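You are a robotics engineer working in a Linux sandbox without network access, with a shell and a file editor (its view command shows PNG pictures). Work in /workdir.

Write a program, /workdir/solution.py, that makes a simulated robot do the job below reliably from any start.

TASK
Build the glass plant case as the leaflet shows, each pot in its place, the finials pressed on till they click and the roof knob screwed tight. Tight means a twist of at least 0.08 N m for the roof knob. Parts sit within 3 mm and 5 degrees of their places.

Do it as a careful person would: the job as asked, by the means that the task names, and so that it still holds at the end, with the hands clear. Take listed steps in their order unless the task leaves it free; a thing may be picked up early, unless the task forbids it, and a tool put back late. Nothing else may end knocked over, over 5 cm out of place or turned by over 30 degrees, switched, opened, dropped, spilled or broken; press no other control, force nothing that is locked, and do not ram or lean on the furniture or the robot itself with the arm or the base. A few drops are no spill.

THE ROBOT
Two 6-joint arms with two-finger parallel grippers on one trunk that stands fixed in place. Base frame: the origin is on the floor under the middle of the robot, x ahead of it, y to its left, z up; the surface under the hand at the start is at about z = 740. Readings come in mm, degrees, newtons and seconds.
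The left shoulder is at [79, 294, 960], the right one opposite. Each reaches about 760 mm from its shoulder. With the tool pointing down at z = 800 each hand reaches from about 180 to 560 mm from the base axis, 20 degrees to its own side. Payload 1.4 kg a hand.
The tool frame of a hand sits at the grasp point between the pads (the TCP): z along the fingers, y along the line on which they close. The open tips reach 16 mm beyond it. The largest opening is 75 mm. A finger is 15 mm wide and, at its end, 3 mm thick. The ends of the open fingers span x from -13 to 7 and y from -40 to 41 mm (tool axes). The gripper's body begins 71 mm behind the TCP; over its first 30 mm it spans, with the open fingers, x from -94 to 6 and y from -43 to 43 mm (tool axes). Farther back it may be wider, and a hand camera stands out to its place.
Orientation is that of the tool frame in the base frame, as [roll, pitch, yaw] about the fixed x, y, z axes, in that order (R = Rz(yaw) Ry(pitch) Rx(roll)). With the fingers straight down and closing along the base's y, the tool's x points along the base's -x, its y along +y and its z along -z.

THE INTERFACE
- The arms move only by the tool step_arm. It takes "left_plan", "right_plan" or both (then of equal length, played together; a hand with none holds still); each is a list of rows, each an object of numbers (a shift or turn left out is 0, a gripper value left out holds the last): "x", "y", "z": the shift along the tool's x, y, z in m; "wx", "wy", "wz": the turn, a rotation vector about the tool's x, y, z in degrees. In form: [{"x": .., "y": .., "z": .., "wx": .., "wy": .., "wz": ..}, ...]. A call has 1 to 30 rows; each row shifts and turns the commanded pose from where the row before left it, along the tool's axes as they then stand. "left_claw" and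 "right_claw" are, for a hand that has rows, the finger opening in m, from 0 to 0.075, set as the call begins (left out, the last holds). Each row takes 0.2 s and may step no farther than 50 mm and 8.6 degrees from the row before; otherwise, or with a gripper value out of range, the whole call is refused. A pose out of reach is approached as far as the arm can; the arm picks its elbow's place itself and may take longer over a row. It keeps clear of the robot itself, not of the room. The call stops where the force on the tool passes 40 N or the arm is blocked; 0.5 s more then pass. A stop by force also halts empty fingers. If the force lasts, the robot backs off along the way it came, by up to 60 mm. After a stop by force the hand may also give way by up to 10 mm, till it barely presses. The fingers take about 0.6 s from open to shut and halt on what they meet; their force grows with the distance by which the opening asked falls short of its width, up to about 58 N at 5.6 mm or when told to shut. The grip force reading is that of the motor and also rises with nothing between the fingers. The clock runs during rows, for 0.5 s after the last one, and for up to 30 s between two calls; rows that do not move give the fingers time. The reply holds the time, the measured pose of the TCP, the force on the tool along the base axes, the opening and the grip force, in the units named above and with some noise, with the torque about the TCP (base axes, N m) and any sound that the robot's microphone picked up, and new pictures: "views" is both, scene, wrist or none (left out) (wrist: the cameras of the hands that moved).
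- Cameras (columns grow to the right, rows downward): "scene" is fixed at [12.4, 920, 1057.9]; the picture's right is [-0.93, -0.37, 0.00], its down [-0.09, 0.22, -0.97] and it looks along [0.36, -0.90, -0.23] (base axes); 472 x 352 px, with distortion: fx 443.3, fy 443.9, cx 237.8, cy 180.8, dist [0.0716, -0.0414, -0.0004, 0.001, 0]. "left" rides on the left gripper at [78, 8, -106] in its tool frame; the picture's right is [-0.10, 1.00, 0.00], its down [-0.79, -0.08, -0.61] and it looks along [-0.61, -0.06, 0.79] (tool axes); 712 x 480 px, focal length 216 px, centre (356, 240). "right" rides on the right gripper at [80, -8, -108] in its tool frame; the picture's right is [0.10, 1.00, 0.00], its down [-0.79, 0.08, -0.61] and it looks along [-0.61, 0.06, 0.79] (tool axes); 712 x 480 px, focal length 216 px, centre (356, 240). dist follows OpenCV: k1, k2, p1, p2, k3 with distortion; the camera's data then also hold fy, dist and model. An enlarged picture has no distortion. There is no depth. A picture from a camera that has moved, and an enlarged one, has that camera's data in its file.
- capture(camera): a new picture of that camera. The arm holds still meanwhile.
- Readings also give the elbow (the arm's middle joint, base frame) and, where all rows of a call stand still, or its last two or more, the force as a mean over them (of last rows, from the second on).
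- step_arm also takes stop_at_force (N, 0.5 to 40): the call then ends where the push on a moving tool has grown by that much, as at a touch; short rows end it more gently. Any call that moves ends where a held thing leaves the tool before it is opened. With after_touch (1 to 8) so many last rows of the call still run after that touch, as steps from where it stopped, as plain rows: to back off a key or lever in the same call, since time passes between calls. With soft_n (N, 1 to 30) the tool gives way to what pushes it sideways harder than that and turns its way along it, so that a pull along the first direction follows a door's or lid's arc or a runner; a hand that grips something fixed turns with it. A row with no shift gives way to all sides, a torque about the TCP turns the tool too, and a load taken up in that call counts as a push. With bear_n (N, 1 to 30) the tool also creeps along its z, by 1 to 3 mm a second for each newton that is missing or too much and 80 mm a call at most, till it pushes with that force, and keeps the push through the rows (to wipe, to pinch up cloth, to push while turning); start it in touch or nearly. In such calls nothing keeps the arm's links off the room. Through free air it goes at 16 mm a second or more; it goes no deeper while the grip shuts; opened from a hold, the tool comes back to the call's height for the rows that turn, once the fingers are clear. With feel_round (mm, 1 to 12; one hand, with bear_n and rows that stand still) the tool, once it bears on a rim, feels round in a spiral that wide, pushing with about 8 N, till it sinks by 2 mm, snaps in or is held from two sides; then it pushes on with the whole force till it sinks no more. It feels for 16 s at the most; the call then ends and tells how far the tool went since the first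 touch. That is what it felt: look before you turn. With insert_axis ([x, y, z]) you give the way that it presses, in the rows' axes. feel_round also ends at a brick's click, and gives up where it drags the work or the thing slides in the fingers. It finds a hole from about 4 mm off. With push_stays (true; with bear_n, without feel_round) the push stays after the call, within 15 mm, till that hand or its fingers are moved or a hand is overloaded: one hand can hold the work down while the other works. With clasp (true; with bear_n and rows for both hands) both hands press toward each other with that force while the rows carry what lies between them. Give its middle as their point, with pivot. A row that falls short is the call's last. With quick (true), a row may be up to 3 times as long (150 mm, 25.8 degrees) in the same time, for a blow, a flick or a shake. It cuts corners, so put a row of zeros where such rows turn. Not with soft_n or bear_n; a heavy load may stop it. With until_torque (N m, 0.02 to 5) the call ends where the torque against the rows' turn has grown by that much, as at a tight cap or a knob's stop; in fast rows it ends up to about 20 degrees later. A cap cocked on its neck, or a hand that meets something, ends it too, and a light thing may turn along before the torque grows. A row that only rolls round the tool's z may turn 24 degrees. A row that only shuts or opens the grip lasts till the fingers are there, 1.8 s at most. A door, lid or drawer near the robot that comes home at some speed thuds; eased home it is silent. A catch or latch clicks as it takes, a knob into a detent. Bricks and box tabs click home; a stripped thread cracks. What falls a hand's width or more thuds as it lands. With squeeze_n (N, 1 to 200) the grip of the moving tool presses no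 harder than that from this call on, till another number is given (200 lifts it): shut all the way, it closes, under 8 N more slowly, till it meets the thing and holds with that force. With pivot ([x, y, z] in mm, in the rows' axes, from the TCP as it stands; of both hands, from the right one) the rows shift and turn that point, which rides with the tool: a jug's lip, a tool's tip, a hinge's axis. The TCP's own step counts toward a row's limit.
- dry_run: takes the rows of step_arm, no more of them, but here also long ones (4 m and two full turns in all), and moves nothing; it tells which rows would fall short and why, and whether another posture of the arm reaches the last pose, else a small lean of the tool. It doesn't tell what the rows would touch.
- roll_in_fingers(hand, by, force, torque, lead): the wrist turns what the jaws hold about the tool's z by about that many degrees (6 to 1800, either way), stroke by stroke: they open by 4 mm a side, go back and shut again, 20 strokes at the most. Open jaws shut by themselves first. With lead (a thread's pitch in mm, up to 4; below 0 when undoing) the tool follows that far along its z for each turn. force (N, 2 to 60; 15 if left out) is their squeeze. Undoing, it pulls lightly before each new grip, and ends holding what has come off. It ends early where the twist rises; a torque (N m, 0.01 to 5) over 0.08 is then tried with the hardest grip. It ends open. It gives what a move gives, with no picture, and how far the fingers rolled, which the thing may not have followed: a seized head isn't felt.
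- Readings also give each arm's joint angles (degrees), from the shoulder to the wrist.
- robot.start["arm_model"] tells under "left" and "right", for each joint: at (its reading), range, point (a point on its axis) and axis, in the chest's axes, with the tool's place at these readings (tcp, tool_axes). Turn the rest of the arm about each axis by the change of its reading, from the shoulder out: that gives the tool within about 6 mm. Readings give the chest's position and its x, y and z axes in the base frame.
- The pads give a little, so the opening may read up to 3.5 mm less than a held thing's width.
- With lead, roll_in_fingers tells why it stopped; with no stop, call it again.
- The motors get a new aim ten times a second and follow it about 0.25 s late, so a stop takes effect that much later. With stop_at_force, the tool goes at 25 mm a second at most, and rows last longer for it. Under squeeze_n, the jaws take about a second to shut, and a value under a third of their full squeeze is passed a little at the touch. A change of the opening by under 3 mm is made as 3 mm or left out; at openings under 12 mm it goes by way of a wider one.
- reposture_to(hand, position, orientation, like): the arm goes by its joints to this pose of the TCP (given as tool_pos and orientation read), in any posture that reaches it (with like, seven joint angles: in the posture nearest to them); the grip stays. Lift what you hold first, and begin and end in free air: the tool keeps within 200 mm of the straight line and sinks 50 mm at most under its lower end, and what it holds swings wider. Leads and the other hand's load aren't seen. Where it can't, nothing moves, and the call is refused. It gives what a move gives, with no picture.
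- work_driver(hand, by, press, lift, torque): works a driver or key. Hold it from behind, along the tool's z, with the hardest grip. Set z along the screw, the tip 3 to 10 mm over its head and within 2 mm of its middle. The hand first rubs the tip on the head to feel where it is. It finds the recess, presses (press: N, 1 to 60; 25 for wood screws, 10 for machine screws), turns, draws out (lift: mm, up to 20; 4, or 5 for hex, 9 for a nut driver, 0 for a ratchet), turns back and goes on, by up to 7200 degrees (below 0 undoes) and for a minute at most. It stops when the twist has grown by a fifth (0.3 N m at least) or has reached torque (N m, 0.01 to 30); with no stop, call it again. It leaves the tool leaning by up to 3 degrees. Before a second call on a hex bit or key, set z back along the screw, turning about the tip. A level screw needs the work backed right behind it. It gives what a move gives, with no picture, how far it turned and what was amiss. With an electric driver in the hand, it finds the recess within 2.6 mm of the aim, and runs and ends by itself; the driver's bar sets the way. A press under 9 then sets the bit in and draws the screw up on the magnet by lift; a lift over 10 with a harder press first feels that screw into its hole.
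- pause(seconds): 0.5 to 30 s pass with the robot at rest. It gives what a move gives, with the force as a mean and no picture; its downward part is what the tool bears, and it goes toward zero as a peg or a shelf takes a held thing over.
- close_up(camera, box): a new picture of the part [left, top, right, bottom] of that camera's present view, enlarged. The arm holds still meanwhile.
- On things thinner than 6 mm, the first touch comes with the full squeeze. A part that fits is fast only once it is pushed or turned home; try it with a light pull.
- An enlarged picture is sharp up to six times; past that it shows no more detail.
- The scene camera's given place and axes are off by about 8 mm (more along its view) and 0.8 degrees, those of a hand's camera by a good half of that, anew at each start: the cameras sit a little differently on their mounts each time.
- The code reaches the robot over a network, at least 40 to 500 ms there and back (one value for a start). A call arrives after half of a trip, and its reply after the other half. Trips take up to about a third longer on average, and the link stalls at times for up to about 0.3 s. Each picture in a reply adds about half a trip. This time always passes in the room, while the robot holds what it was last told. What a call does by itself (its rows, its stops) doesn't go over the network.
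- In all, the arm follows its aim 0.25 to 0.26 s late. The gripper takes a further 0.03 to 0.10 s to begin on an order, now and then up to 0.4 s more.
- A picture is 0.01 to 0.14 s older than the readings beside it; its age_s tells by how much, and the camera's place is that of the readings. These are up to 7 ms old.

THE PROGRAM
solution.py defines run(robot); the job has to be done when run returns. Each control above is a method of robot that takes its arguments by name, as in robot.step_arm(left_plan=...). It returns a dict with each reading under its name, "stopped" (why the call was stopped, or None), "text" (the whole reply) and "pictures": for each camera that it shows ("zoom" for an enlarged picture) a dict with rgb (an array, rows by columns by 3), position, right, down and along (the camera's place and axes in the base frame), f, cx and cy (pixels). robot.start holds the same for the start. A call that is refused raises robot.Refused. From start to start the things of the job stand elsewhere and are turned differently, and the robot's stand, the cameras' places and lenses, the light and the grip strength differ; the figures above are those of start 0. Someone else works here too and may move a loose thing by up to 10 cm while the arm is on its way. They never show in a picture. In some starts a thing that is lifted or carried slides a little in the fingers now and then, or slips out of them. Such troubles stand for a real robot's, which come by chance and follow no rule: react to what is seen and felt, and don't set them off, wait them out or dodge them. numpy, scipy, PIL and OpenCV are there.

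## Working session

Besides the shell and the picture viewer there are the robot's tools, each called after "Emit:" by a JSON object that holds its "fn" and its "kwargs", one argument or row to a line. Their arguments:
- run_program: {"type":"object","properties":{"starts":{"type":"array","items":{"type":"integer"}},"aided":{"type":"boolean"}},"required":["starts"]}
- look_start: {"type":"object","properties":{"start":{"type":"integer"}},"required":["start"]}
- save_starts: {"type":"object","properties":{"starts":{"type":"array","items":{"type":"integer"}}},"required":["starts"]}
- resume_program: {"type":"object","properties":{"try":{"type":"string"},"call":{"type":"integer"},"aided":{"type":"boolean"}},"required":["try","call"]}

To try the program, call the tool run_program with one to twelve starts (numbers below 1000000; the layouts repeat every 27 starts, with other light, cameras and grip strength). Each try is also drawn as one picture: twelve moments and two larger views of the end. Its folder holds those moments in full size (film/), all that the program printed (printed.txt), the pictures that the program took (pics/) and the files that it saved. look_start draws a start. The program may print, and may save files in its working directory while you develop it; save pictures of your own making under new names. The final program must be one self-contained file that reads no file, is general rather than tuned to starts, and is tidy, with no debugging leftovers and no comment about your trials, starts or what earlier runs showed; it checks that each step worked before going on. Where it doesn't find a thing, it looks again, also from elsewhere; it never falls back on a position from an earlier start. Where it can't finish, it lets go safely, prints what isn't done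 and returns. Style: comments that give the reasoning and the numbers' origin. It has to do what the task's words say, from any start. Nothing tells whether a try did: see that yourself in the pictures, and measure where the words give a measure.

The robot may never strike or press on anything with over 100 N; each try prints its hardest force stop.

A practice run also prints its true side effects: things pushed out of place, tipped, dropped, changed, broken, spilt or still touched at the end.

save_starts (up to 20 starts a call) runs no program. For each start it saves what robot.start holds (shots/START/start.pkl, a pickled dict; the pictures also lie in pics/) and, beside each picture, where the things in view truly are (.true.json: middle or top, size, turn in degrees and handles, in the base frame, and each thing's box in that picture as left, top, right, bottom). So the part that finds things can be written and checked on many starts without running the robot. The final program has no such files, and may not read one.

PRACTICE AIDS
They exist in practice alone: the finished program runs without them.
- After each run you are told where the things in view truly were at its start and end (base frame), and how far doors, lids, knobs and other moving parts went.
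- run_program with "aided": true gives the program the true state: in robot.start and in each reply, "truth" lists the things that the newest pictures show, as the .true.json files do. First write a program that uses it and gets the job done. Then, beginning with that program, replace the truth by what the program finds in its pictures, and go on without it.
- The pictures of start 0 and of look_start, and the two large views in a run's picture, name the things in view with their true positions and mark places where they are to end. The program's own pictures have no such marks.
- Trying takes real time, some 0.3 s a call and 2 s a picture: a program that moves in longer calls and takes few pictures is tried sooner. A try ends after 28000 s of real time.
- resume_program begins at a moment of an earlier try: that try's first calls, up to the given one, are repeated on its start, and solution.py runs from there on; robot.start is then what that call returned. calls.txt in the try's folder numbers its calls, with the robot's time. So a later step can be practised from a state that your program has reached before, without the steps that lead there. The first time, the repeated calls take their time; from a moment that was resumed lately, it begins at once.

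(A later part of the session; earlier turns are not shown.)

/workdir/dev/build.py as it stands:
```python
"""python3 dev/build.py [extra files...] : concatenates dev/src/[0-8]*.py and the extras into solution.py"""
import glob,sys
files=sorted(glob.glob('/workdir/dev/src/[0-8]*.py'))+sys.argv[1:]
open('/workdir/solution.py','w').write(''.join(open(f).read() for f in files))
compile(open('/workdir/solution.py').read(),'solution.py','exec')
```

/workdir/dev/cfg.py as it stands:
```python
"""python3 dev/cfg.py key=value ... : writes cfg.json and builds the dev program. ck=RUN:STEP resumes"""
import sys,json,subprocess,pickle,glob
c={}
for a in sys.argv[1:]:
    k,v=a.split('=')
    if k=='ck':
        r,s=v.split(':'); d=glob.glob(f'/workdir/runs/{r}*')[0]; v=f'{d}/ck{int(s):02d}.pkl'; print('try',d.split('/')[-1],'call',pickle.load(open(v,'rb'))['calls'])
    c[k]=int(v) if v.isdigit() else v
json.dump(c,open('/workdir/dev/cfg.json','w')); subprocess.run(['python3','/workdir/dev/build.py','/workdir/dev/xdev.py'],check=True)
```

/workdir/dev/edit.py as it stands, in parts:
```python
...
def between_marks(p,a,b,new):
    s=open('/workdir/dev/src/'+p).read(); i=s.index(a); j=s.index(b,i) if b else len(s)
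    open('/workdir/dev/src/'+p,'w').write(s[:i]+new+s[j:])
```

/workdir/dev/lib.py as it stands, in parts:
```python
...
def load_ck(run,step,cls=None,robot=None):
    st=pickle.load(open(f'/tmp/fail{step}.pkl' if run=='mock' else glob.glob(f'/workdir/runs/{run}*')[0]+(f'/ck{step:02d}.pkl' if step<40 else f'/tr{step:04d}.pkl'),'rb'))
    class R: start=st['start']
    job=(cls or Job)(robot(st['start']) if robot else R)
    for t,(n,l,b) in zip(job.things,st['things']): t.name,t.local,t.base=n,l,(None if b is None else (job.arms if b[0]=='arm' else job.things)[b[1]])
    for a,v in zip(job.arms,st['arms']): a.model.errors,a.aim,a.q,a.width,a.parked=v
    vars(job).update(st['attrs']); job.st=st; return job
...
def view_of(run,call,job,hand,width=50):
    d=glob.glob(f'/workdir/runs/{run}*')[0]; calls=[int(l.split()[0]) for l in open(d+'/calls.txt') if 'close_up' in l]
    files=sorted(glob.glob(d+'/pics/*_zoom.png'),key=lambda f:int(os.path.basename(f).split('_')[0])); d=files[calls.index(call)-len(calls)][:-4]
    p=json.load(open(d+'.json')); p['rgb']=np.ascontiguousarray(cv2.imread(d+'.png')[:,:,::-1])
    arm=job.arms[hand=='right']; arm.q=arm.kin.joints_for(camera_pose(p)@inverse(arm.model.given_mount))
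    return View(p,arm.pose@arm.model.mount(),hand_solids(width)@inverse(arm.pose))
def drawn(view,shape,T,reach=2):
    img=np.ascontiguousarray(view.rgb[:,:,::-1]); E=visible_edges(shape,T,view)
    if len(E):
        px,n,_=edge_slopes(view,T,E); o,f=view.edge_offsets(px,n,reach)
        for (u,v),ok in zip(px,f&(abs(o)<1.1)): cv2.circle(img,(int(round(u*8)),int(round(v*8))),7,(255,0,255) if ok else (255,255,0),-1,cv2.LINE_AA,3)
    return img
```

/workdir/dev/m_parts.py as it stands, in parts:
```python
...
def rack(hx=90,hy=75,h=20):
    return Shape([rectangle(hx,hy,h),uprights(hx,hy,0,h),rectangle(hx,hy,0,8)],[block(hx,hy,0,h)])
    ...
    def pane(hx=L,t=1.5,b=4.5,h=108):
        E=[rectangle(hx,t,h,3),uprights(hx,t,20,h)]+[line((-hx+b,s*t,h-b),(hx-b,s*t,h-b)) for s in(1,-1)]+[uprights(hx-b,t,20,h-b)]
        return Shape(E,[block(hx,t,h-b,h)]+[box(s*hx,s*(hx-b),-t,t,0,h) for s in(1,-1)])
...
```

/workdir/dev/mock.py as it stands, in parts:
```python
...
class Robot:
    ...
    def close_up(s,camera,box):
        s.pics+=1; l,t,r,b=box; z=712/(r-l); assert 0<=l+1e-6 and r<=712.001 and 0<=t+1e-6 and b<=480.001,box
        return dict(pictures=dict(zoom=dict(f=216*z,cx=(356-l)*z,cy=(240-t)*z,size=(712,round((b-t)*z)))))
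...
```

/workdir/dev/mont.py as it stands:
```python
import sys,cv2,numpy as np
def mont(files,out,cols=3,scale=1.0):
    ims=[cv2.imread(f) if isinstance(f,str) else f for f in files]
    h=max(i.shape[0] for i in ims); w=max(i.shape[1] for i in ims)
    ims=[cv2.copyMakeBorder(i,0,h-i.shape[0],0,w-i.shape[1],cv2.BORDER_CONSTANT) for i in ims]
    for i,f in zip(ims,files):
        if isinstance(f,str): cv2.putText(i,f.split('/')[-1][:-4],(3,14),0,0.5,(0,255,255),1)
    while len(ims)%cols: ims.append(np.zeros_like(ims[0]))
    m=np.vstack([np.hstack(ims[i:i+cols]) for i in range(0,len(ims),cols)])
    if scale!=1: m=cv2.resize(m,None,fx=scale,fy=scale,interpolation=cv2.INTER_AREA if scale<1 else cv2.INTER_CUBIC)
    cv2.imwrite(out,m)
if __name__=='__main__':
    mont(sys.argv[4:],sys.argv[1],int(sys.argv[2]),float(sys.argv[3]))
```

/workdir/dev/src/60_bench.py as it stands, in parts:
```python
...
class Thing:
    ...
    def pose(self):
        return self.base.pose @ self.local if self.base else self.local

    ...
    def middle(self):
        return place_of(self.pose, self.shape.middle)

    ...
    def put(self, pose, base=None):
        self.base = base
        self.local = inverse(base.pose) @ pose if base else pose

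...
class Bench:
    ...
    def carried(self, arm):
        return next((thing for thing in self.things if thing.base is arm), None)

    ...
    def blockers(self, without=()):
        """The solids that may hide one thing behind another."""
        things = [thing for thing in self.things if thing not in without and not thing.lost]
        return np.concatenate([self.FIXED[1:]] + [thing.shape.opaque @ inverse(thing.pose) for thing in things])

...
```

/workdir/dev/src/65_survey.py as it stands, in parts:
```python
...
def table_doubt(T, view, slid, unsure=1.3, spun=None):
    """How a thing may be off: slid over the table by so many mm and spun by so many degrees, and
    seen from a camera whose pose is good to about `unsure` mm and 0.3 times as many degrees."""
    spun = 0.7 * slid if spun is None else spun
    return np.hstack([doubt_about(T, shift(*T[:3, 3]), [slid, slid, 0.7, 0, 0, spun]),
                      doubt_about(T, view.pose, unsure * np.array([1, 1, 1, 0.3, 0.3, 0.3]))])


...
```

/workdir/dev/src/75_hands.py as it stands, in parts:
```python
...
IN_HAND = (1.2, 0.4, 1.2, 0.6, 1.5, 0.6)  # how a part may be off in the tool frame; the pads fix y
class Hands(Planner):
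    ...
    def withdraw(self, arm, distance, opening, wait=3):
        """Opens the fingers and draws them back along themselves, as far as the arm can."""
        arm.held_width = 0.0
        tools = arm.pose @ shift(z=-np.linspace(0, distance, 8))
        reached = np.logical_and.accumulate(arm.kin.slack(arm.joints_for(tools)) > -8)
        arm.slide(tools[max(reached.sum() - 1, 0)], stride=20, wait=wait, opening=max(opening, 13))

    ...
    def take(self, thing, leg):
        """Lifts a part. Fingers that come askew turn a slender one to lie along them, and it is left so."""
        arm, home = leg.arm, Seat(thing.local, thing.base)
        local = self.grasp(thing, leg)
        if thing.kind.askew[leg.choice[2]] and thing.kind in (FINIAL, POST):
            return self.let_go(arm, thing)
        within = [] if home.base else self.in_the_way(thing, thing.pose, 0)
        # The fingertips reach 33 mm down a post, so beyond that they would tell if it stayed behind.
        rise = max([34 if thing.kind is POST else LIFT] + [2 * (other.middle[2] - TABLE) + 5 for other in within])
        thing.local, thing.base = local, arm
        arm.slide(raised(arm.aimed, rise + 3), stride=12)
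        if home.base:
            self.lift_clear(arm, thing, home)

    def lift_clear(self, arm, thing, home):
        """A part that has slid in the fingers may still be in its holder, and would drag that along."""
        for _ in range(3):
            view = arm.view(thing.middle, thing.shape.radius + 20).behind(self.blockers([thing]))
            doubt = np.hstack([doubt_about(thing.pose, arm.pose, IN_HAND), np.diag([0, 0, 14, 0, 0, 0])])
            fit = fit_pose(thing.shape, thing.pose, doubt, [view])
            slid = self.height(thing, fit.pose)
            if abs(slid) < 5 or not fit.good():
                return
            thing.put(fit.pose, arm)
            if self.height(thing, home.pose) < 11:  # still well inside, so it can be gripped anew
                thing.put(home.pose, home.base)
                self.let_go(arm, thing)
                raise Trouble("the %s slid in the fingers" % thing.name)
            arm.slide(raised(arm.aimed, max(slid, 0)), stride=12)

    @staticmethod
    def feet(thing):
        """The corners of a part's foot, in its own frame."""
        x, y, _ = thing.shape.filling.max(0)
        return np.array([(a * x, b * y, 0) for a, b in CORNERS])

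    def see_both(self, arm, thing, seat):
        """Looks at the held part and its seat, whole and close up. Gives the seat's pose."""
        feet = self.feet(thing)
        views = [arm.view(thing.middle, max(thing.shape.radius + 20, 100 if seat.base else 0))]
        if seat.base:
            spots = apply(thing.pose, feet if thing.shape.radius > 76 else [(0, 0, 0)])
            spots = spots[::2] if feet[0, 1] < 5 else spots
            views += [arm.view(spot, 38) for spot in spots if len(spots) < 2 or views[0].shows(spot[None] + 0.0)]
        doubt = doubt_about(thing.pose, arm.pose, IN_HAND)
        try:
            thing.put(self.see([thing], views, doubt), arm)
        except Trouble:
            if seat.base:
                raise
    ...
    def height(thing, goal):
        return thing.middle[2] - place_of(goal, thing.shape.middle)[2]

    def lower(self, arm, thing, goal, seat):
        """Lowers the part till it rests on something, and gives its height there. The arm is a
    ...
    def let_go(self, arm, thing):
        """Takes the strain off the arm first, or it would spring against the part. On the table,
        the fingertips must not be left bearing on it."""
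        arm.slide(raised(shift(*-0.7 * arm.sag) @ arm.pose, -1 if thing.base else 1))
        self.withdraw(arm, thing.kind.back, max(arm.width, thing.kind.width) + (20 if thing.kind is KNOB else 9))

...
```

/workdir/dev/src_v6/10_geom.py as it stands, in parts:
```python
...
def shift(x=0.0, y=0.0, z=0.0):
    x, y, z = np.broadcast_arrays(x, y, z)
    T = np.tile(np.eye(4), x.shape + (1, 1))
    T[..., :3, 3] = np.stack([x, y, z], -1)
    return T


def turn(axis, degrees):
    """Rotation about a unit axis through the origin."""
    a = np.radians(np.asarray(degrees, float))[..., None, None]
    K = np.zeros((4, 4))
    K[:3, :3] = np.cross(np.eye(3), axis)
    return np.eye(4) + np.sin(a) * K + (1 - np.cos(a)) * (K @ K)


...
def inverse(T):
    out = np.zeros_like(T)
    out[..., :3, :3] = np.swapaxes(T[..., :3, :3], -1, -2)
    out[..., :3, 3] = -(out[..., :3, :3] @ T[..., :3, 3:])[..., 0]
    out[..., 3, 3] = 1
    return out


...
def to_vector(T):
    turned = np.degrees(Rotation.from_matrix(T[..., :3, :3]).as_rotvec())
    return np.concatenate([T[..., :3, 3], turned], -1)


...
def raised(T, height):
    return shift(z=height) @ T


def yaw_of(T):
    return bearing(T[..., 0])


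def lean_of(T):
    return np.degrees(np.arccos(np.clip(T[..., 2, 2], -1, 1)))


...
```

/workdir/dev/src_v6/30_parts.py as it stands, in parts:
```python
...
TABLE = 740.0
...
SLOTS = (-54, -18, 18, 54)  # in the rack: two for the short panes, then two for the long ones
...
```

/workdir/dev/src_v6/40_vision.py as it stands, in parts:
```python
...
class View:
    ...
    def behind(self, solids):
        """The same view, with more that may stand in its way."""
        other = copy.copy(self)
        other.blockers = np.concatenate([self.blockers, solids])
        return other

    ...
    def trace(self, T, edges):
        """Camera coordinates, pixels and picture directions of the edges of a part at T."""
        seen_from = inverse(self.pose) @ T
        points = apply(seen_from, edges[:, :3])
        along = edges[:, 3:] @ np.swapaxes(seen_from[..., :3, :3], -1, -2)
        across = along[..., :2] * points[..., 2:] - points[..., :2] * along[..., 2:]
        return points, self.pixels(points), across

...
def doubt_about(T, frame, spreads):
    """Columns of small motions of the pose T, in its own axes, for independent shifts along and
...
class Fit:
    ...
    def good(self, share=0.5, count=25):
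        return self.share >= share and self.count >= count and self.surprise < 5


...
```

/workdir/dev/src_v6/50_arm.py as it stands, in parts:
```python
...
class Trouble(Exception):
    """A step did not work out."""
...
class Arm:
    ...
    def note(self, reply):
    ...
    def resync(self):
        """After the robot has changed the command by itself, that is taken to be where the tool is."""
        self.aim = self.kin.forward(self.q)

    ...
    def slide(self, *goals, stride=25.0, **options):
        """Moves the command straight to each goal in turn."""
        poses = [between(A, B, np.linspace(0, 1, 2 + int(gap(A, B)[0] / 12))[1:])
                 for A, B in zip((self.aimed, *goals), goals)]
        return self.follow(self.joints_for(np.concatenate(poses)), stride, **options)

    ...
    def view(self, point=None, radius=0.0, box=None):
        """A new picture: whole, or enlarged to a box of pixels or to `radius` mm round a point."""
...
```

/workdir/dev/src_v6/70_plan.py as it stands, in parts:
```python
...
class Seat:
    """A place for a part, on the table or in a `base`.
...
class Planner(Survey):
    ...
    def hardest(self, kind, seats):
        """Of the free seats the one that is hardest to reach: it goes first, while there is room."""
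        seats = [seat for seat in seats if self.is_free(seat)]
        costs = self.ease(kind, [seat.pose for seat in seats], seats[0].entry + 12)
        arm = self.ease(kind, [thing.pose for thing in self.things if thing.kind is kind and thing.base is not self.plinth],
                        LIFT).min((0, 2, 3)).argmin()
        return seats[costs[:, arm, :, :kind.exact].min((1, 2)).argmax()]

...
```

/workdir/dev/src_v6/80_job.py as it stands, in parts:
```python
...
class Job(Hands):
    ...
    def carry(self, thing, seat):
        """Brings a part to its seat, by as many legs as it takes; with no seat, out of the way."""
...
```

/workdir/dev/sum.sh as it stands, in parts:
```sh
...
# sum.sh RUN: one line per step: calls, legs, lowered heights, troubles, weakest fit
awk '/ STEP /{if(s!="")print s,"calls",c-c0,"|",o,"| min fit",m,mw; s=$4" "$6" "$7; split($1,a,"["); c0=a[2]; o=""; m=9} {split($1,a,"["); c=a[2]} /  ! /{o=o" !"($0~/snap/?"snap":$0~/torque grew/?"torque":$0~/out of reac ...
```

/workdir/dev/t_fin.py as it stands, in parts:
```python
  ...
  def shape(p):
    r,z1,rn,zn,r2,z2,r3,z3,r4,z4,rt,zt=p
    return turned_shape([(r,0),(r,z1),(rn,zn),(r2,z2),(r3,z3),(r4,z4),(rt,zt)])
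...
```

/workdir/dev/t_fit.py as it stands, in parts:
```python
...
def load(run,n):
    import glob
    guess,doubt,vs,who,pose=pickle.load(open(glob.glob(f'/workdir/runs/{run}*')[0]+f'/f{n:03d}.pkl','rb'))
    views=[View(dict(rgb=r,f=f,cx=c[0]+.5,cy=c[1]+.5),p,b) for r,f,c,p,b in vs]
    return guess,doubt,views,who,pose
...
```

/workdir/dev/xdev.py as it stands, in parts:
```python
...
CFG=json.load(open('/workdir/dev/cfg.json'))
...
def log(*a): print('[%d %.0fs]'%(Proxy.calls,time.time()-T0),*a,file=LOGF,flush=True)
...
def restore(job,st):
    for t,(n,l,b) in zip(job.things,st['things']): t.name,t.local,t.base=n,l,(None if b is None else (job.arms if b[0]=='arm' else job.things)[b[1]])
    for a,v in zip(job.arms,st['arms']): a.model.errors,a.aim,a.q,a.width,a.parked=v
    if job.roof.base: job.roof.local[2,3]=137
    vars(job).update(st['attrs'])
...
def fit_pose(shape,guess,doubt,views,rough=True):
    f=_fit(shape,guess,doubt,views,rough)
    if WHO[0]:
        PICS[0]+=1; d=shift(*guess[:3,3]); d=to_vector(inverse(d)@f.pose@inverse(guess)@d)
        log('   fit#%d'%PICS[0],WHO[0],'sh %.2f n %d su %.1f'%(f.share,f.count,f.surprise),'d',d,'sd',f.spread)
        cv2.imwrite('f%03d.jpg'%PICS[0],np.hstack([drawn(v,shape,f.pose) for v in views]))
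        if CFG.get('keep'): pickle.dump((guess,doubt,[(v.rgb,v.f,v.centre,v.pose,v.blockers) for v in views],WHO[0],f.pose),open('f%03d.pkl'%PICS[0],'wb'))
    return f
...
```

View /tmp/m.png

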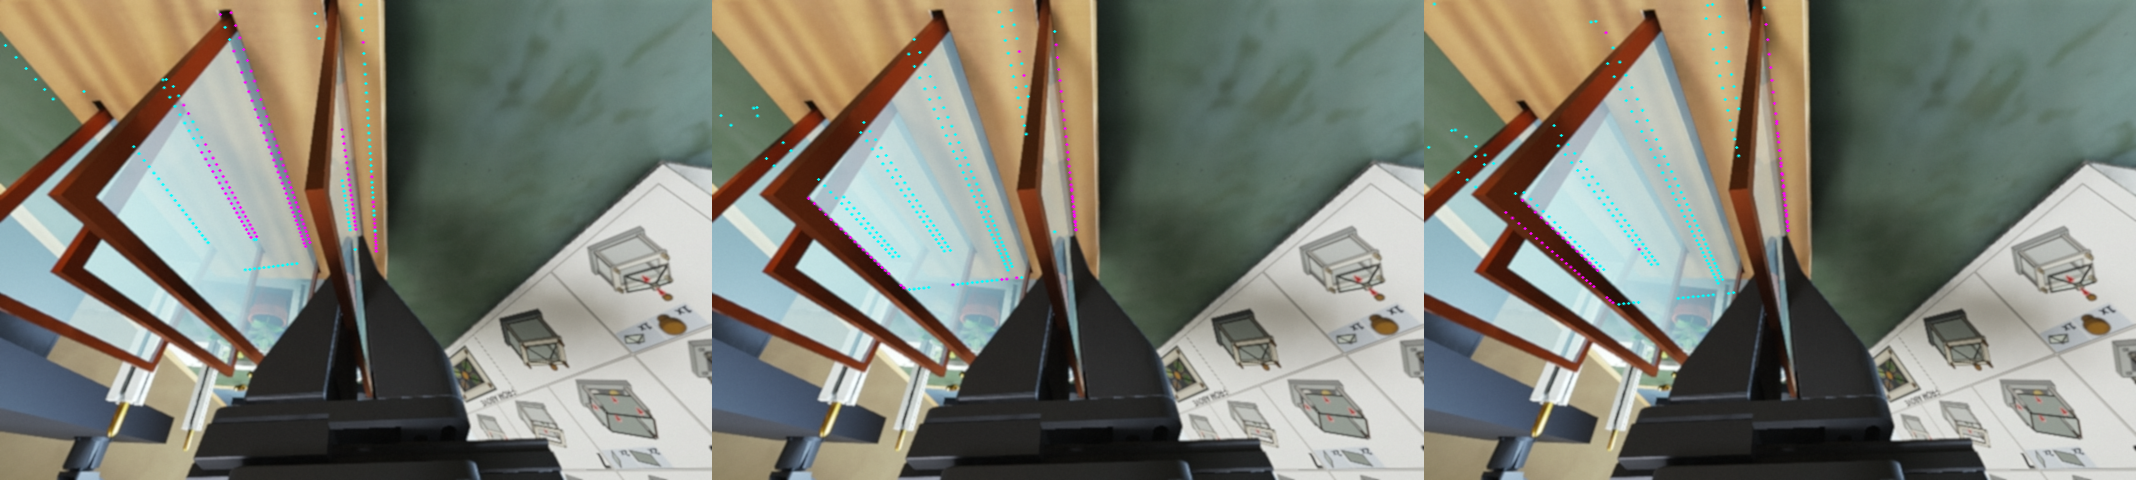

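```bash
cd /workdir/dev; cat > t_hang.py <<'E'
from lib import *
import re
def test(job,v,pane,rack):
    v=v.behind(job.blockers([rack])); out=[]
    side=-np.sign(pane[1,3]); hinge=rack.pose@shift(0,70*side,0)
    for tilt,sd in ((0,0),(9,2.5)):
        g=hinge@turn(X_AXIS,-side*tilt)@inverse(hinge)@rack.pose
        doubt=np.hstack([table_doubt(g,v,1.0),doubt_about(g,hinge,[0,0,0,sd,sd/3,0])])
        f=fit_pose(rack.shape,g,doubt,[v]); out.append('%.2f n%3d su%.1f lean %4.1f'%(f.share,f.count,f.surprise,lean_of(f.pose)))
    return ' | '.join(out)
X_AXIS=np.array([1.,0,0])
job=load_ck('053_start56',317); v=view_of('053_start56',315,job,'left',3); print('HANG',test(job,v,shift(0,SLOTS[3],5),job.rack))
for run in ('049','052_start44','052_start47','053_start40','053_start50','053_start51','053_start52','053_start72'):
    d=glob.glob(f'/workdir/runs/{run}*')[0]; step=0
    for l in open(d+'/trace.txt'):
        if 'STEP' in l: step=int(l.split()[3])
        if 'pane(lifted)' in l:
            call=int(l[1:].split()[0]); job=load_ck(run,step+1); before=load_ck(run,step); i=15-step
            local=before.panes[i].local; job.panes[i].put(raised(job.rack.pose@local,29))
            print(run,step,test(job,view_of(run,call,job,'left',3),local,job.rack))
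E
./py t_hang.py
```

```text
HANG 0.48 n123 su2.3 lean  0.4 | 0.22 n 40 su1.9 lean  7.1
049 12 0.78 n193 su1.0 lean  0.3 | 0.78 n188 su3.6 lean  0.4
049 13 0.89 n231 su1.1 lean  0.1 | 0.89 n231 su3.8 lean  0.1
049 14 0.95 n298 su1.5 lean  0.5 | 0.94 n294 su3.6 lean  0.6
049 15 0.98 n293 su2.6 lean  0.2 | 0.98 n293 su4.4 lean  0.1
052_start44 12 0.93 n185 su1.5 lean  0.4 | 0.92 n178 su3.8 lean  0.5
052_start44 13 0.87 n222 su1.3 lean  0.4 | 0.87 n225 su3.5 lean  0.6
052_start44 14 0.98 n295 su1.5 lean  0.6 | 0.98 n295 su3.5 lean  0.6
052_start44 15 1.00 n330 su1.7 lean  0.6 | 1.00 n329 su3.6 lean  0.7
052_start47 12 0.81 n182 su1.4 lean  0.3 | 0.82 n183 su3.4 lean  0.7
052_start47 13 0.94 n268 su1.1 lean  0.2 | 0.94 n266 su3.5 lean  0.4
052_start47 14 0.98 n292 su1.0 lean  0.1 | 0.98 n292 su3.6 lean  0.1
052_start47 15 0.98 n289 su0.8 lean  0.1 | 0.98 n288 su3.6 lean  0.0
053_start40 12 0.93 n180 su0.9 lean  0.3 | 0.94 n180 su3.7 lean  0.3
053_start40 13 0.95 n223 su1.5 lean  0.4 | 0.94 n228 su4.0 lean  0.5
053_start40 14 0.99 n288 su1.6 lean  0.5 | 0.99 n289 su3.5 lean  0.6
053_start40 15 1.00 n280 su1.1 lean  0.3 | 1.00 n279 su3.6 lean  0.4
053_start50 12 0.93 n189 su1.2 lean  0.4 | 0.93 n189 su3.6 lean  0.4
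053_start50 13 0.97 n275 su1.0 lean  0.2 | 0.97 n275 su3.6 lean  0.3
053_start50 14 0.96 n260 su0.7 lean  0.2 | 0.96 n260 su3.6 lean  0.3
053_start50 15 0.98 n279 su0.8 lean  0.2 | 0.98 n278 su3.5 lean  0.3
053_start51 12 0.84 n205 su1.6 lean  0.3 | 0.85 n207 su3.8 lean  0.5
053_start51 13 0.96 n227 su1.8 lean  0.4 | 0.96 n223 su3.8 lean  0.7
053_start51 14 0.98 n284 su1.7 lean  0.5 | 0.98 n284 su3.9 lean  0.5
053_start51 15 0.98 n342 su1.7 lean  0.5 | 0.98 n342 su3.9 lean  0.5
053_start52 12 0.53 n104 su1.7 lean  0.4 | 0.56 n107 su3.2 lean  1.1
053_start52 13 0.79 n193 su2.3 lean  0.5 | 0.80 n193 su2.9 lean  1.8
053_start52 14 0.94 n263 su1.8 lean  0.4 | 0.89 n259 su4.0 lean  0.3
053_start52 15 0.97 n339 su1.7 lean  0.5 | 0.97 n339 su3.8 lean  0.6
053_start72 12 0.81 n179 su1.5 lean  0.2 | 0.79 n180 su3.5 lean  0.6
053_start72 13 0.84 n212 su1.2 lean  0.3 | 0.83 n211 su3.6 lean  0.4
053_start72 14 0.92 n277 su1.3 lean  0.3 | 0.93 n279 su3.7 lean  0.3
053_start72 15 0.94 n306 su1.1 lean  0.3 | 0.94 n306 su3.5 lean  0.4
```

```bash
cd /workdir/dev; cat > t_hang2.py <<'E'
from lib import *
X_AXIS=np.array([1.,0,0])
job=load_ck('053_start56',317); v=view_of('053_start56',315,job,'left',3); rack=job.rack; v=v.behind(job.blockers([rack]))
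hinge=rack.pose@shift(0,-70,0); I=[]
for tilt in (0,-4,-8,4,8,12):
    g=hinge@turn(X_AXIS,tilt)@inverse(hinge)@rack.pose
    doubt=np.hstack([table_doubt(g,v,3.0),doubt_about(g,hinge,[0,0,2,2.5,1,0])])
    f=fit_pose(rack.shape,g,doubt,[v]); print(tilt,'%.2f n%3d su%.1f lean %4.1f'%(f.share,f.count,f.surprise,lean_of(f.pose)),to_vector(inverse(rack.pose)@f.pose)); I.append(drawn(v,rack.shape,f.pose))
cv2.imwrite('/tmp/m.png',np.vstack([np.hstack(I[:3]),np.hstack(I[3:])])); print(SLOTS, yaw_of(rack.pose))
E
./py t_hang2.py; grep -A22 "STEP 12" ../runs/053_start52/trace.txt | cut -c1-150
```

```text
0 0.47 n110 su3.7 lean  0.9 [ 0.8  11.12  4.94  0.87  0.07 -0.71]
-4 0.55 n114 su2.2 lean  6.3 [-0.69 -7.04 -7.68 -6.2   0.84 -0.7 ]
-8 0.48 n 84 su3.2 lean 12.2 [ -0.95 -10.02 -17.36 -12.16   0.62  -0.67]
4 0.49 n127 su2.1 lean  1.3 [-0.58  5.23  0.69  1.05  0.7  -0.79]
8 0.44 n112 su4.2 lean  7.2 [ 0.83 12.77 10.78  7.06 -1.58  0.73]
12 0.41 n102 su4.0 lean 10.8 [ 1.33 12.05 14.67 10.77  0.27 -0.73]
(-54, -18, 18, 54) -73.90261377404737
[258 367s] STEP 12 the panes
[258 367s]  leg pane left from [543. 401. 819.] lean 19 to [436. 164. 838.] lean 19 plinth
[261 371s]   look [489. 402. 752.]
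[261 371s]     judge pane rack 0.91 [487.67 405.09 742.05] [0.33 0.33 0.33]
[263 373s]    fit#41 pane sh 0.91 n 218 su 1.7 d [ 0.85  0.42  2.14  0.75 -2.26 -0.13] sd [1.26 0.14 0.76 0.08 0.32 0.04]
[270 378s]    fit#42 pane(lifted) sh 0.93 n 167 su 0.5 d [-0.39 -0.2   1.07 -0.12  0.13 -0.01] sd [0.83 0.11 1.23 0.1  0.5  0.13]
[272 385s]    fit#43 pane(held) sh 0.85 n 153 su 0.7 d [ 0.06 -0.38  0.47  0.15 -0.01 -0.09] sd [0.9  0.11 0.89 0.08 0.43 0.13]
[272 385s]    fit#44 plinth sh 0.80 n 433 su 1.2 d [ 0.29 -2.22  1.24 -0.21 -0.15 -0.21] sd [0.22 0.15 0.27 0.07 0.08 0.08]
[290 412s]   lowered h -2.1 lag 5.0 F [-0.3 -0.5 14.8]
[293 416s]    fit#45 pane sh 0.99 n 132 su 0.4 d [-0.01 -0.    0.02  0.01  0.12  0.28] sd [1.24 0.14 0.91 0.09 0.61 0.1 ]
[293 416s] STEP 13 the panes
[293 416s]  leg pane left from [506. 402. 819.] lean 19 to [327. 161. 838.] lean 19 plinth
[295 419s]   look [488. 405. 752.]
[295 419s]     judge pane rack 0.92 [487.62 405.59 742.21] [0.33 0.33 0.33]
[297 421s]    fit#46 pane sh 0.96 n 235 su 1.7 d [-0.3  -0.17  2.1   0.69 -2.16 -0.15] sd [1.25 0.16 0.74 0.09 0.31 0.05]
[304 426s]    fit#47 pane(lifted) sh 0.90 n 163 su 0.4 d [-0.12  0.63  2.13  0.35 -0.01  0.05] sd [0.84 0.12 1.22 0.1  0.5  0.13]
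[306 432s]    fit#48 pane(held) sh 0.89 n 160 su 0.8 d [ 0.01 -0.04  0.76  0.27  0.01 -0.06] sd [0.84 0.11 0.87 0.08 0.41 0.13]
[306 433s]    fit#49 plinth sh 0.83 n 419 su 1.0 d [-0.8  -2.16  0.38 -0.13  0.06 -0.22] sd [0.27 0.14 0.32 0.09 0.13 0.12]
[323 456s]   lowered h -1.2 lag 1.7 F [-1.3  0.6 15.5]
[326 460s]    fit#50 pane sh 0.95 n 117 su 0.5 d [ 0.29 -0.01  0.08  0.   -0.04  0.34] sd [1.24 0.18 0.91 0.11 0.61 0.11]
[326 460s] STEP 14 the panes
[326 460s]  leg pane left from [470. 401. 819.] lean 23 to [380.  78. 838.] lean 23 plinth
[328 464s]   look [488. 406. 752.]
```

View /tmp/m.png

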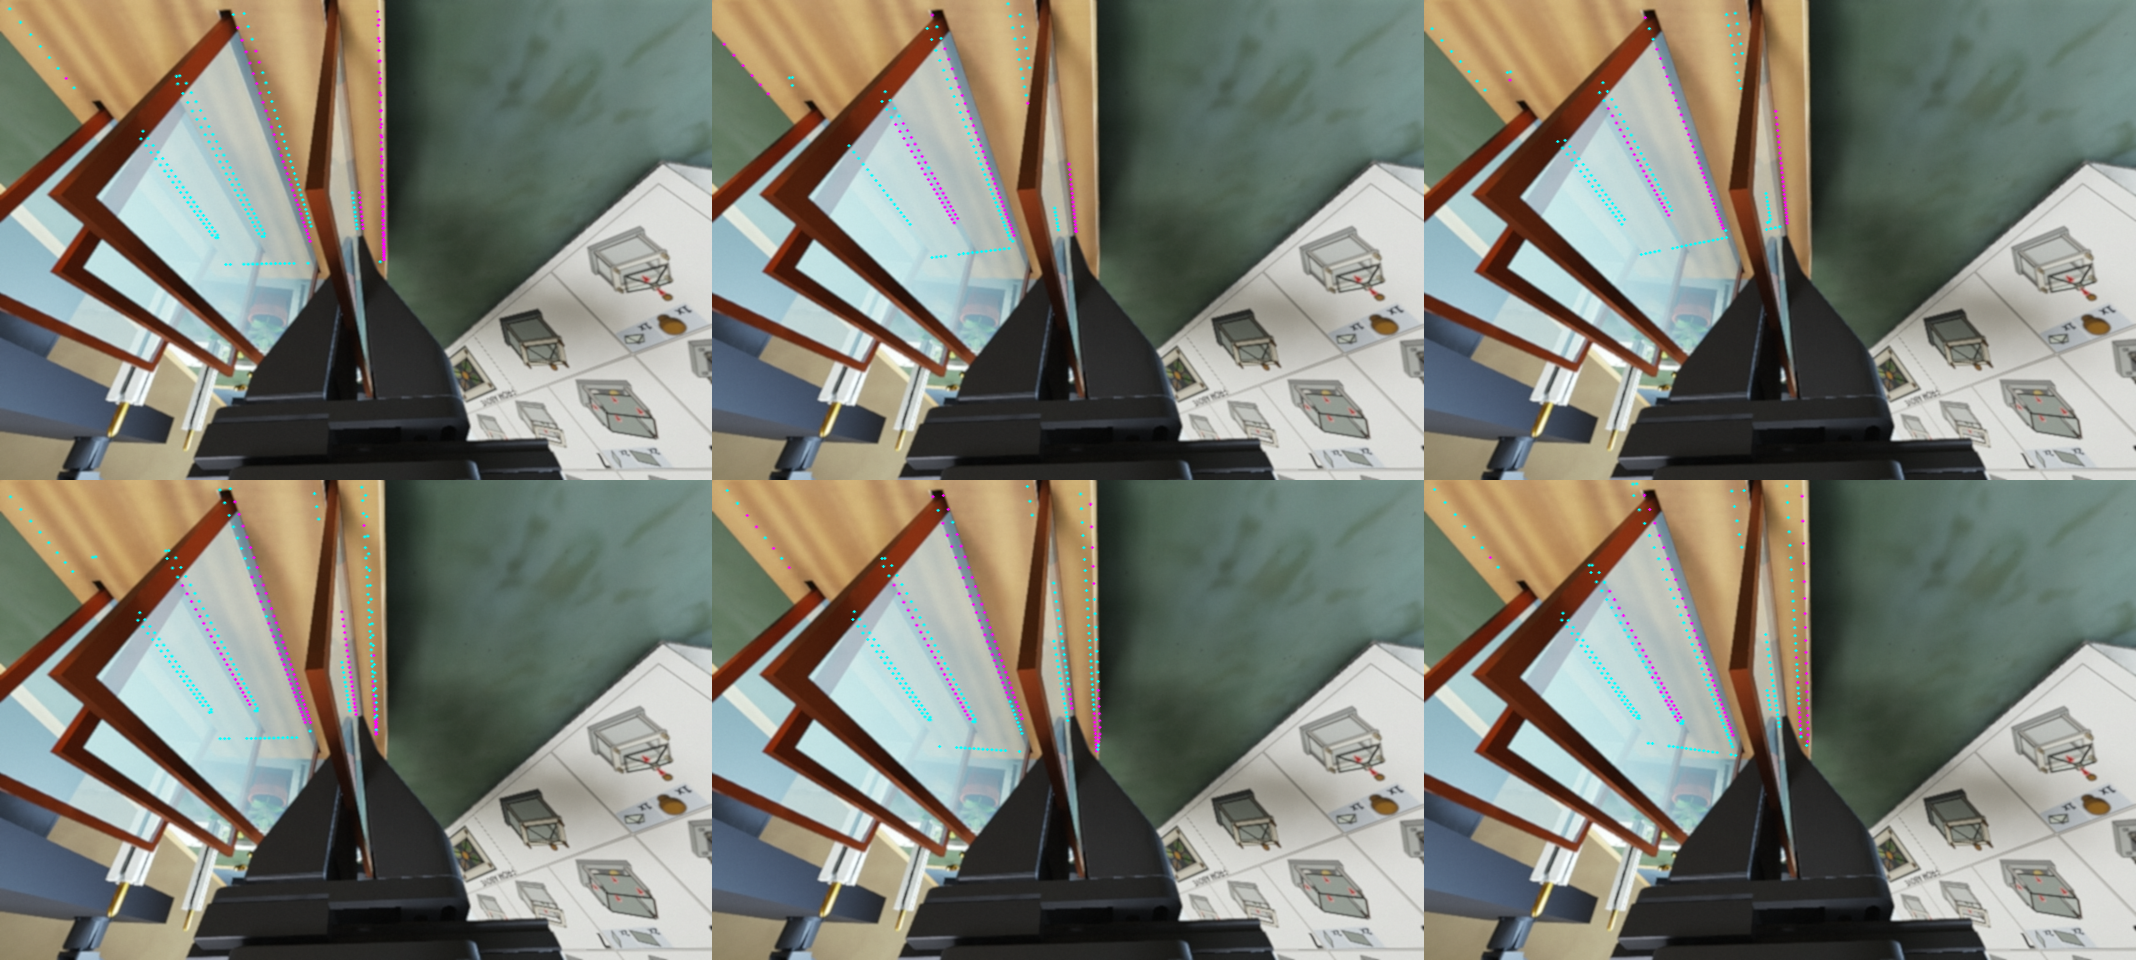

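```bash
cd /workdir/dev; cat > /tmp/x.py <<'E'
arm=job.arms[0]; arm.note(arm.robot.robot.start); arm.resync(); arm.parked=False
tr=pickle.load(open('/workdir/runs/053_start56/tr0317.pkl','rb')); restore(job,tr); arm.note(arm.robot.robot.start); arm.resync()
R=arm.robot; pane=job.carried(arm)
def show(n):
    log(n,'pose',arm.pose[:3,3],'F',arm.force,'pane lean',to_vector(inverse(job.rack.pose)@pane.pose))
    arm.view(job.rack.middle,130); R.close_up(camera='scene',box=[160,170,240,230])
show('gripped'); arm.slide(raised(arm.aimed,29),stride=12); show('lifted')
E
python3 cfg.py ck=053_start56:12 halt=14 extra=/tmp/x.py
```

```text
try 053_start56 call 287
```

Emit:
{"fn": "resume_program", "kwargs": {
  "try": "053_start56",
  "call": 313
}}

```text
start 56: the program ran to its end; ended at 493 s after 5 calls; force stops 0; side effects: case pane3 is still touched; case pane0 does not stay where it was left; picture: runs/054_start56/film.png
truly, at the start (base frame, mm): case plinth middle [437.0, 200.0, 752.0], turned -90.0 degrees; pot grid middle [346.0, 400.0, 758.0], turned -54.0 degrees; orange thumb pot middle [488.0, 594.0, 773.0], turned -161.0 degrees; blue thumb pot middle [360.0, 608.0, 773.0], turned -65.0 degrees; yellow thumb pot middle [306.0, 146.0, 773.0], turned -19.0 degrees; white thumb pot middle [347.0, 537.0, 773.0], turned 36.0 degrees; corner post middle [559.0, -174.0, 819.0], turned -97.0 degrees; corner post middle [605.0, -180.0, 819.0], turned -97.0 degrees; corner post middle [651.0, -186.0, 819.0], turned -97.0 degrees; corner post middle [696.0, -192.0, 819.0], turned -97.0 degrees; short pane middle [510.0, 401.0, 799.0], turned -75.0 degrees; short pane middle [544.0, 410.0, 799.0], turned -75.0 degrees; long pane middle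 [579.0, 419.0, 799.0], turned -75.0 degrees; long pane middle [614.0, 429.0, 799.0], turned -75.0 degrees; top frame middle [373.0, -6.0, 745.0], turned -179.0 degrees; glazed roof middle [561.0, -19.0, 775.0], turned -116.0 degrees
truly, at the end (base frame, mm): case plinth middle [437.0, 200.0, 752.0], turned -90.0 degrees; pot grid middle [437.0, 200.0, 764.0], turned -90.0 degrees; orange thumb pot middle [459.0, 237.0, 779.0], turned -158.0 degrees; blue thumb pot middle [458.0, 165.0, 779.0], turned -178.0 degrees; yellow thumb pot middle [416.0, 236.0, 779.0], turned 43.0 degrees; white thumb pot middle [414.0, 164.0, 779.0], turned 127.0 degrees; corner post middle [492.0, 280.0, 821.0], turned -1.0 degrees; corner post middle [382.0, 280.0, 821.0], turned 0.0 degrees; corner post middle [492.0, 120.0, 821.0], turned -90.0 degrees; corner post middle [382.0, 120.0, 821.0], turned 0.0 degrees; short pane middle [410.0, 386.0, 812.0], turned -75.0 degrees; short pane middle [446.0, 397.0, 815.0], turned -75.0 degrees; long pane middle [480.0, 407.0, 818.0], turned -75.0 degrees; long pane middle [520.0, 418.0, 821.0], turned -75.0 degrees; top frame middle [373.0, -6.0, 745.0], turned -179.0 degrees; glazed roof middle [561.0, -19.0, 775.0], turned -116.0 degrees
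reached step 12 calls 292 real 279 cpu 1
```

```bash
cd /workdir/dev; cut -c1-190 ../runs/054*/trace.txt; python3 mont.py /tmp/m.png 2 0.9 $(ls ../runs/054*/pics/*_zoom.png | sort -t/ -k5 -n | tail -4)
```

```text
[0 275s] begin 07:34:26
[287 275s] STEP 12 the panes
[287 275s] gripped pose [507.04 423.69 816.3 ] F [-5.2 -1.1  0. ] pane lean [-3.21 52.9   4.18 -4.82  7.34 -0.84]
[290 278s] lifted pose [515.2  425.89 839.66] F [-0.7 -0.6 -8.7] pane lean [-3.3  63.96 27.35 -2.71  7.53 -1.29]
```

View /tmp/m.png

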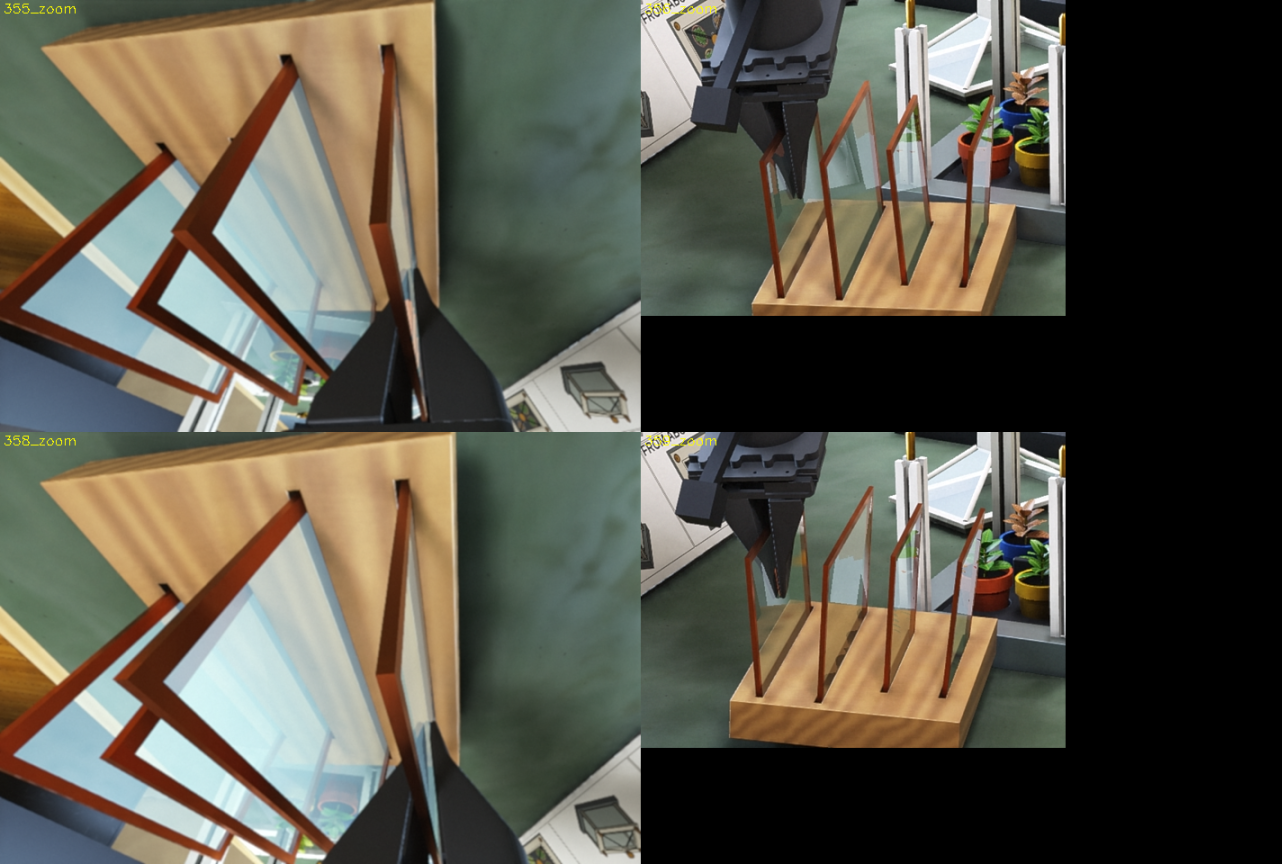

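```bash
cd /workdir/dev; cat > t_hang.py <<'E'
from lib import *
def test(job,v,pane,holder,moved):
    v=v.behind(job.blockers([holder])); out=[]
    for g,d in ((holder.pose,np.zeros(6)),(moved@holder.pose,[1.5,1.5,4,3,3,0.5])):
        doubt=np.hstack([table_doubt(g,v,1.0),doubt_about(g,pane,d)])
        f=fit_pose(holder.shape,g,doubt,[v]); out.append('%.2f n%3d su%.1f lean %4.1f up %4.1f'%(f.share,f.count,f.surprise,lean_of(f.pose),f.pose[2,3]-740))
    return ' | '.join(out)
job=load_ck('053_start56',317); v=view_of('053_start56',315,job,'left',3); p=job.rack.pose@shift(0,54,5)
for m in (shift(8,2,23.4),shift(z=25)): print('HANG',test(job,v,m@p,job.rack,m))
for run in ('049','052_start44','052_start47','053_start40','053_start50','053_start51','053_start52','053_start72'):
    d=glob.glob(f'/workdir/runs/{run}*')[0]; step=0
    for l in open(d+'/trace.txt'):
        if 'STEP' in l: step=int(l.split()[3])
        if 'pane(lifted)' in l and step in(12,13):
            call=int(l[1:].split()[0]); job=load_ck(run,step+1); before=load_ck(run,step); i=15-step
            local=before.panes[i].local; job.panes[i].put(raised(job.rack.pose@local,27))
            print(run,step,test(job,view_of(run,call,job,'left',3),job.panes[i].pose,job.rack,shift(z=27)))
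E
./py t_hang.py
```

```text
HANG 0.48 n123 su2.3 lean  0.4 up -0.2 | 0.83 n219 su3.1 lean  1.1 up 16.1
HANG 0.48 n123 su2.3 lean  0.4 up -0.2 | 0.28 n 55 su1.4 lean  1.1 up 27.0
049 12 0.79 n194 su1.0 lean  0.3 up  0.3 | 0.47 n125 su3.6 lean  8.1 up 12.8
049 13 0.89 n236 su1.1 lean  0.1 up -0.2 | 0.56 n144 su5.4 lean 11.6 up 15.4
052_start44 12 0.92 n171 su1.5 lean  0.4 up  2.1 | 0.68 n142 su3.9 lean  3.7 up  8.5
052_start44 13 0.88 n226 su1.3 lean  0.4 up  2.0 | 0.49 n147 su3.9 lean  9.9 up 21.3
052_start47 12 0.81 n182 su1.4 lean  0.3 up  1.8 | 0.57 n108 su3.2 lean  1.6 up 14.9
052_start47 13 0.94 n268 su1.1 lean  0.2 up  1.5 | 0.50 n141 su4.3 lean  8.5 up 16.3
053_start40 12 0.93 n181 su0.9 lean  0.3 up  0.9 | 0.50 n107 su3.3 lean  8.2 up 11.2
053_start40 13 0.96 n223 su1.5 lean  0.4 up  0.5 | 0.58 n142 su4.7 lean  6.3 up 12.6
053_start50 12 0.93 n189 su1.2 lean  0.4 up  1.2 | 0.40 n 98 su4.8 lean  5.5 up 13.3
053_start50 13 0.97 n275 su1.0 lean  0.2 up  1.2 | 0.58 n146 su4.4 lean  7.5 up 14.5
053_start51 12 0.84 n205 su1.6 lean  0.3 up -0.3 | 0.48 n142 su2.8 lean  3.8 up 14.3
053_start51 13 0.96 n239 su1.7 lean  0.5 up  0.1 | 0.56 n171 su4.4 lean 10.9 up 20.5
053_start52 12 0.52 n103 su1.6 lean  0.4 up  2.1 | 0.42 n 98 su1.6 lean  3.5 up 29.9
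053_start52 13 0.84 n182 su2.1 lean  0.4 up  2.7 | 0.64 n143 su3.8 lean  5.3 up 15.8
053_start72 12 0.81 n179 su1.5 lean  0.2 up  1.1 | 0.57 n136 su3.5 lean  4.0 up 13.5
053_start72 13 0.85 n224 su1.2 lean  0.3 up  1.1 | 0.46 n141 su4.0 lean  9.6 up 20.4
```

```bash
cd /workdir/dev; grep -n "_AXIS" src/10_geom.py | head -3; cat > /tmp/e.py <<'E'
import sys; sys.path.insert(0,'/workdir/dev')
from edit import *
between_marks('75_hands.py','        thing.local, thing.base = local, arm\n        arm.slide(raised','    @staticmethod\n    def feet','''        thing.local, thing.base = local, arm
        if home.base is self.rack:
            self.lean_inwards(arm, thing, home)
        arm.slide(raised(arm.aimed, rise + 3), stride=12)
        if home.base:
            self.lift_clear(arm, thing, home)

    @staticmethod
    def lean_inwards(arm, pane, slot):
        """A pane that leans away from the light rack's middle wedges ever more as the rack tips up
        with it. Leaning towards the middle, by half its play, it comes free by that."""
        hinge = slot.pose @ shift(z=10)
        wanted = 2 * np.sign(inverse(slot.local)[1, 3])
        lean = np.degrees(np.arcsin(hinge[:3, 1] @ pane.pose[:3, 2]))
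        arm.slide(hinge @ turn(X_AXIS, lean - wanted) @ inverse(hinge) @ arm.aimed, stride=8)

    def came_along(self, holder, thing, home, view):
        """Whether the picture shows a holder rather hanging on the lifted part than where it stood."""
        view = view.behind(self.blockers([holder]))
        hanging = shift(*thing.pose[:3, 3] - home.pose[:3, 3]) @ holder.pose
        doubt = np.hstack([table_doubt(hanging, view, 1.0), doubt_about(hanging, thing.pose, [1.5, 1.5, 4, 3, 3, 0.5])])
        stayed = fit_pose(holder.shape, holder.pose, table_doubt(holder.pose, view, 1.0), [view])
        fit = fit_pose(holder.shape, hanging, doubt, [view])
        return fit.good(max(stayed.share + 0.12, 0.55)) and fit.pose[2, 3] > TABLE + 7

    def lift_clear(self, arm, thing, home):
        """A part that has slid in the fingers, or that sticks, is still in its holder and would
        take that along."""
        top = thing.middle[2]
        for _ in range(3):
            view = arm.view(thing.middle, thing.shape.radius + 20)
            doubt = np.hstack([doubt_about(thing.pose, arm.pose, IN_HAND), np.diag([0, 0, 14, 0, 0, 0])])
            fit = fit_pose(thing.shape, thing.pose, doubt, [view.behind(self.blockers([thing]))])
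            if fit.good() and abs(self.height(thing, fit.pose)) > 5:
                thing.put(fit.pose, arm)
            elif self.came_along(home.base, thing, home, view):
                self.lower(arm, thing, home.pose, Seat(home.local, home.base, 20, 3))
            else:
                return
            if self.height(thing, home.pose) < 11:  # well inside, so it can be gripped anew
                thing.put(home.pose, home.base)
                self.let_go(arm, thing)
                raise Trouble("the %s did not come out of the %s" % (thing.name, home.base.name))
            arm.slide(raised(arm.aimed, max(top - thing.middle[2], 0)), stride=12)

''')
E
python3 /tmp/e.py
```

```text
7:X_AXIS, Y_AXIS, Z_AXIS = np.eye(3)
26:    return shift(x, y, z) @ turn(Z_AXIS, yaw)
101:    return (shift(*point) @ turn(Z_AXIS, heading) @ turn(Y_AXIS, np.negative(tilt)) @ turn(X_AXIS, side)
```

```bash
cd /workdir/dev; cat > /tmp/x.py <<'E'
arm=job.arms[0]
tr=pickle.load(open('/workdir/runs/053_start56/tr0317.pkl','rb')); restore(job,tr); arm.note(arm.robot.robot.start); arm.resync(); arm.parked=False
pane=job.carried(arm); pane.local,pane.base=shift(0,54,5),job.rack
job.withdraw(arm,62,20)
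if CFG.get('nolean'):
    def once(*a): del job.lean_inwards
    job.lean_inwards=once
job.carry(pane,job.hardest(pane.kind,job.grooves[pane.kind]))
E
python3 cfg.py ck=053_start56:12 halt=14 extra=/tmp/x.py nolean=1 moves=1; cat cfg.json
```

```text
try 053_start56 call 287
{"ck": "/workdir/runs/053_start56/ck12.pkl", "halt": 14, "extra": "/tmp/x.py", "nolean": 1, "moves": 1}
```

Emit:
{"fn": "resume_program", "kwargs": {
  "try": "053_start56",
  "call": 313
}}

```text
start 56: the program ran to its end; ended at 530 s after 30 calls; force stops 0; side effects: none; picture: runs/055_start56/film.png
truly, at the start (base frame, mm): case plinth middle [437.0, 200.0, 752.0], turned -90.0 degrees; pot grid middle [346.0, 400.0, 758.0], turned -54.0 degrees; orange thumb pot middle [488.0, 594.0, 773.0], turned -161.0 degrees; blue thumb pot middle [360.0, 608.0, 773.0], turned -65.0 degrees; yellow thumb pot middle [306.0, 146.0, 773.0], turned -19.0 degrees; white thumb pot middle [347.0, 537.0, 773.0], turned 36.0 degrees; corner post middle [559.0, -174.0, 819.0], turned -97.0 degrees; corner post middle [605.0, -180.0, 819.0], turned -97.0 degrees; corner post middle [651.0, -186.0, 819.0], turned -97.0 degrees; corner post middle [696.0, -192.0, 819.0], turned -97.0 degrees; short pane middle [510.0, 401.0, 799.0], turned -75.0 degrees; short pane middle [544.0, 410.0, 799.0], turned -75.0 degrees; long pane middle [579.0, 419.0, 799.0], turned -75.0 degrees; long pane middle [614.0, 429.0, 799.0], turned -75.0 degrees; top frame middle [373.0, -6.0, 745.0], turned -179.0 degrees; glazed roof middle [561.0, -19.0, 775.0], turned -116.0 degrees
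truly, at the end (base frame, mm): case plinth middle [437.0, 200.0, 752.0], turned -90.0 degrees; pot grid middle [437.0, 200.0, 764.0], turned -90.0 degrees; orange thumb pot middle [459.0, 237.0, 779.0], turned -158.0 degrees; blue thumb pot middle [458.0, 165.0, 779.0], turned -178.0 degrees; yellow thumb pot middle [416.0, 236.0, 779.0], turned 43.0 degrees; white thumb pot middle [414.0, 164.0, 779.0], turned 127.0 degrees; corner post middle [492.0, 280.0, 821.0], turned 0.0 degrees; corner post middle [382.0, 280.0, 821.0], turned 0.0 degrees; corner post middle [492.0, 120.0, 821.0], turned -90.0 degrees; corner post middle [382.0, 120.0, 821.0], turned 0.0 degrees; short pane middle [400.0, 383.0, 799.0], turned -74.0 degrees; short pane middle [441.0, 396.0, 799.0], turned -74.0 degrees; long pane middle [475.0, 405.0, 799.0], turned -74.0 degrees; long pane middle [493.0, 200.0, 818.0], turned -90.0 degrees; top frame middle [373.0, -6.0, 745.0], turned -179.0 degrees; glazed roof middle [561.0, -19.0, 775.0], turned -116.0 degrees
reached step 12 calls 317 real 37 cpu 2
```

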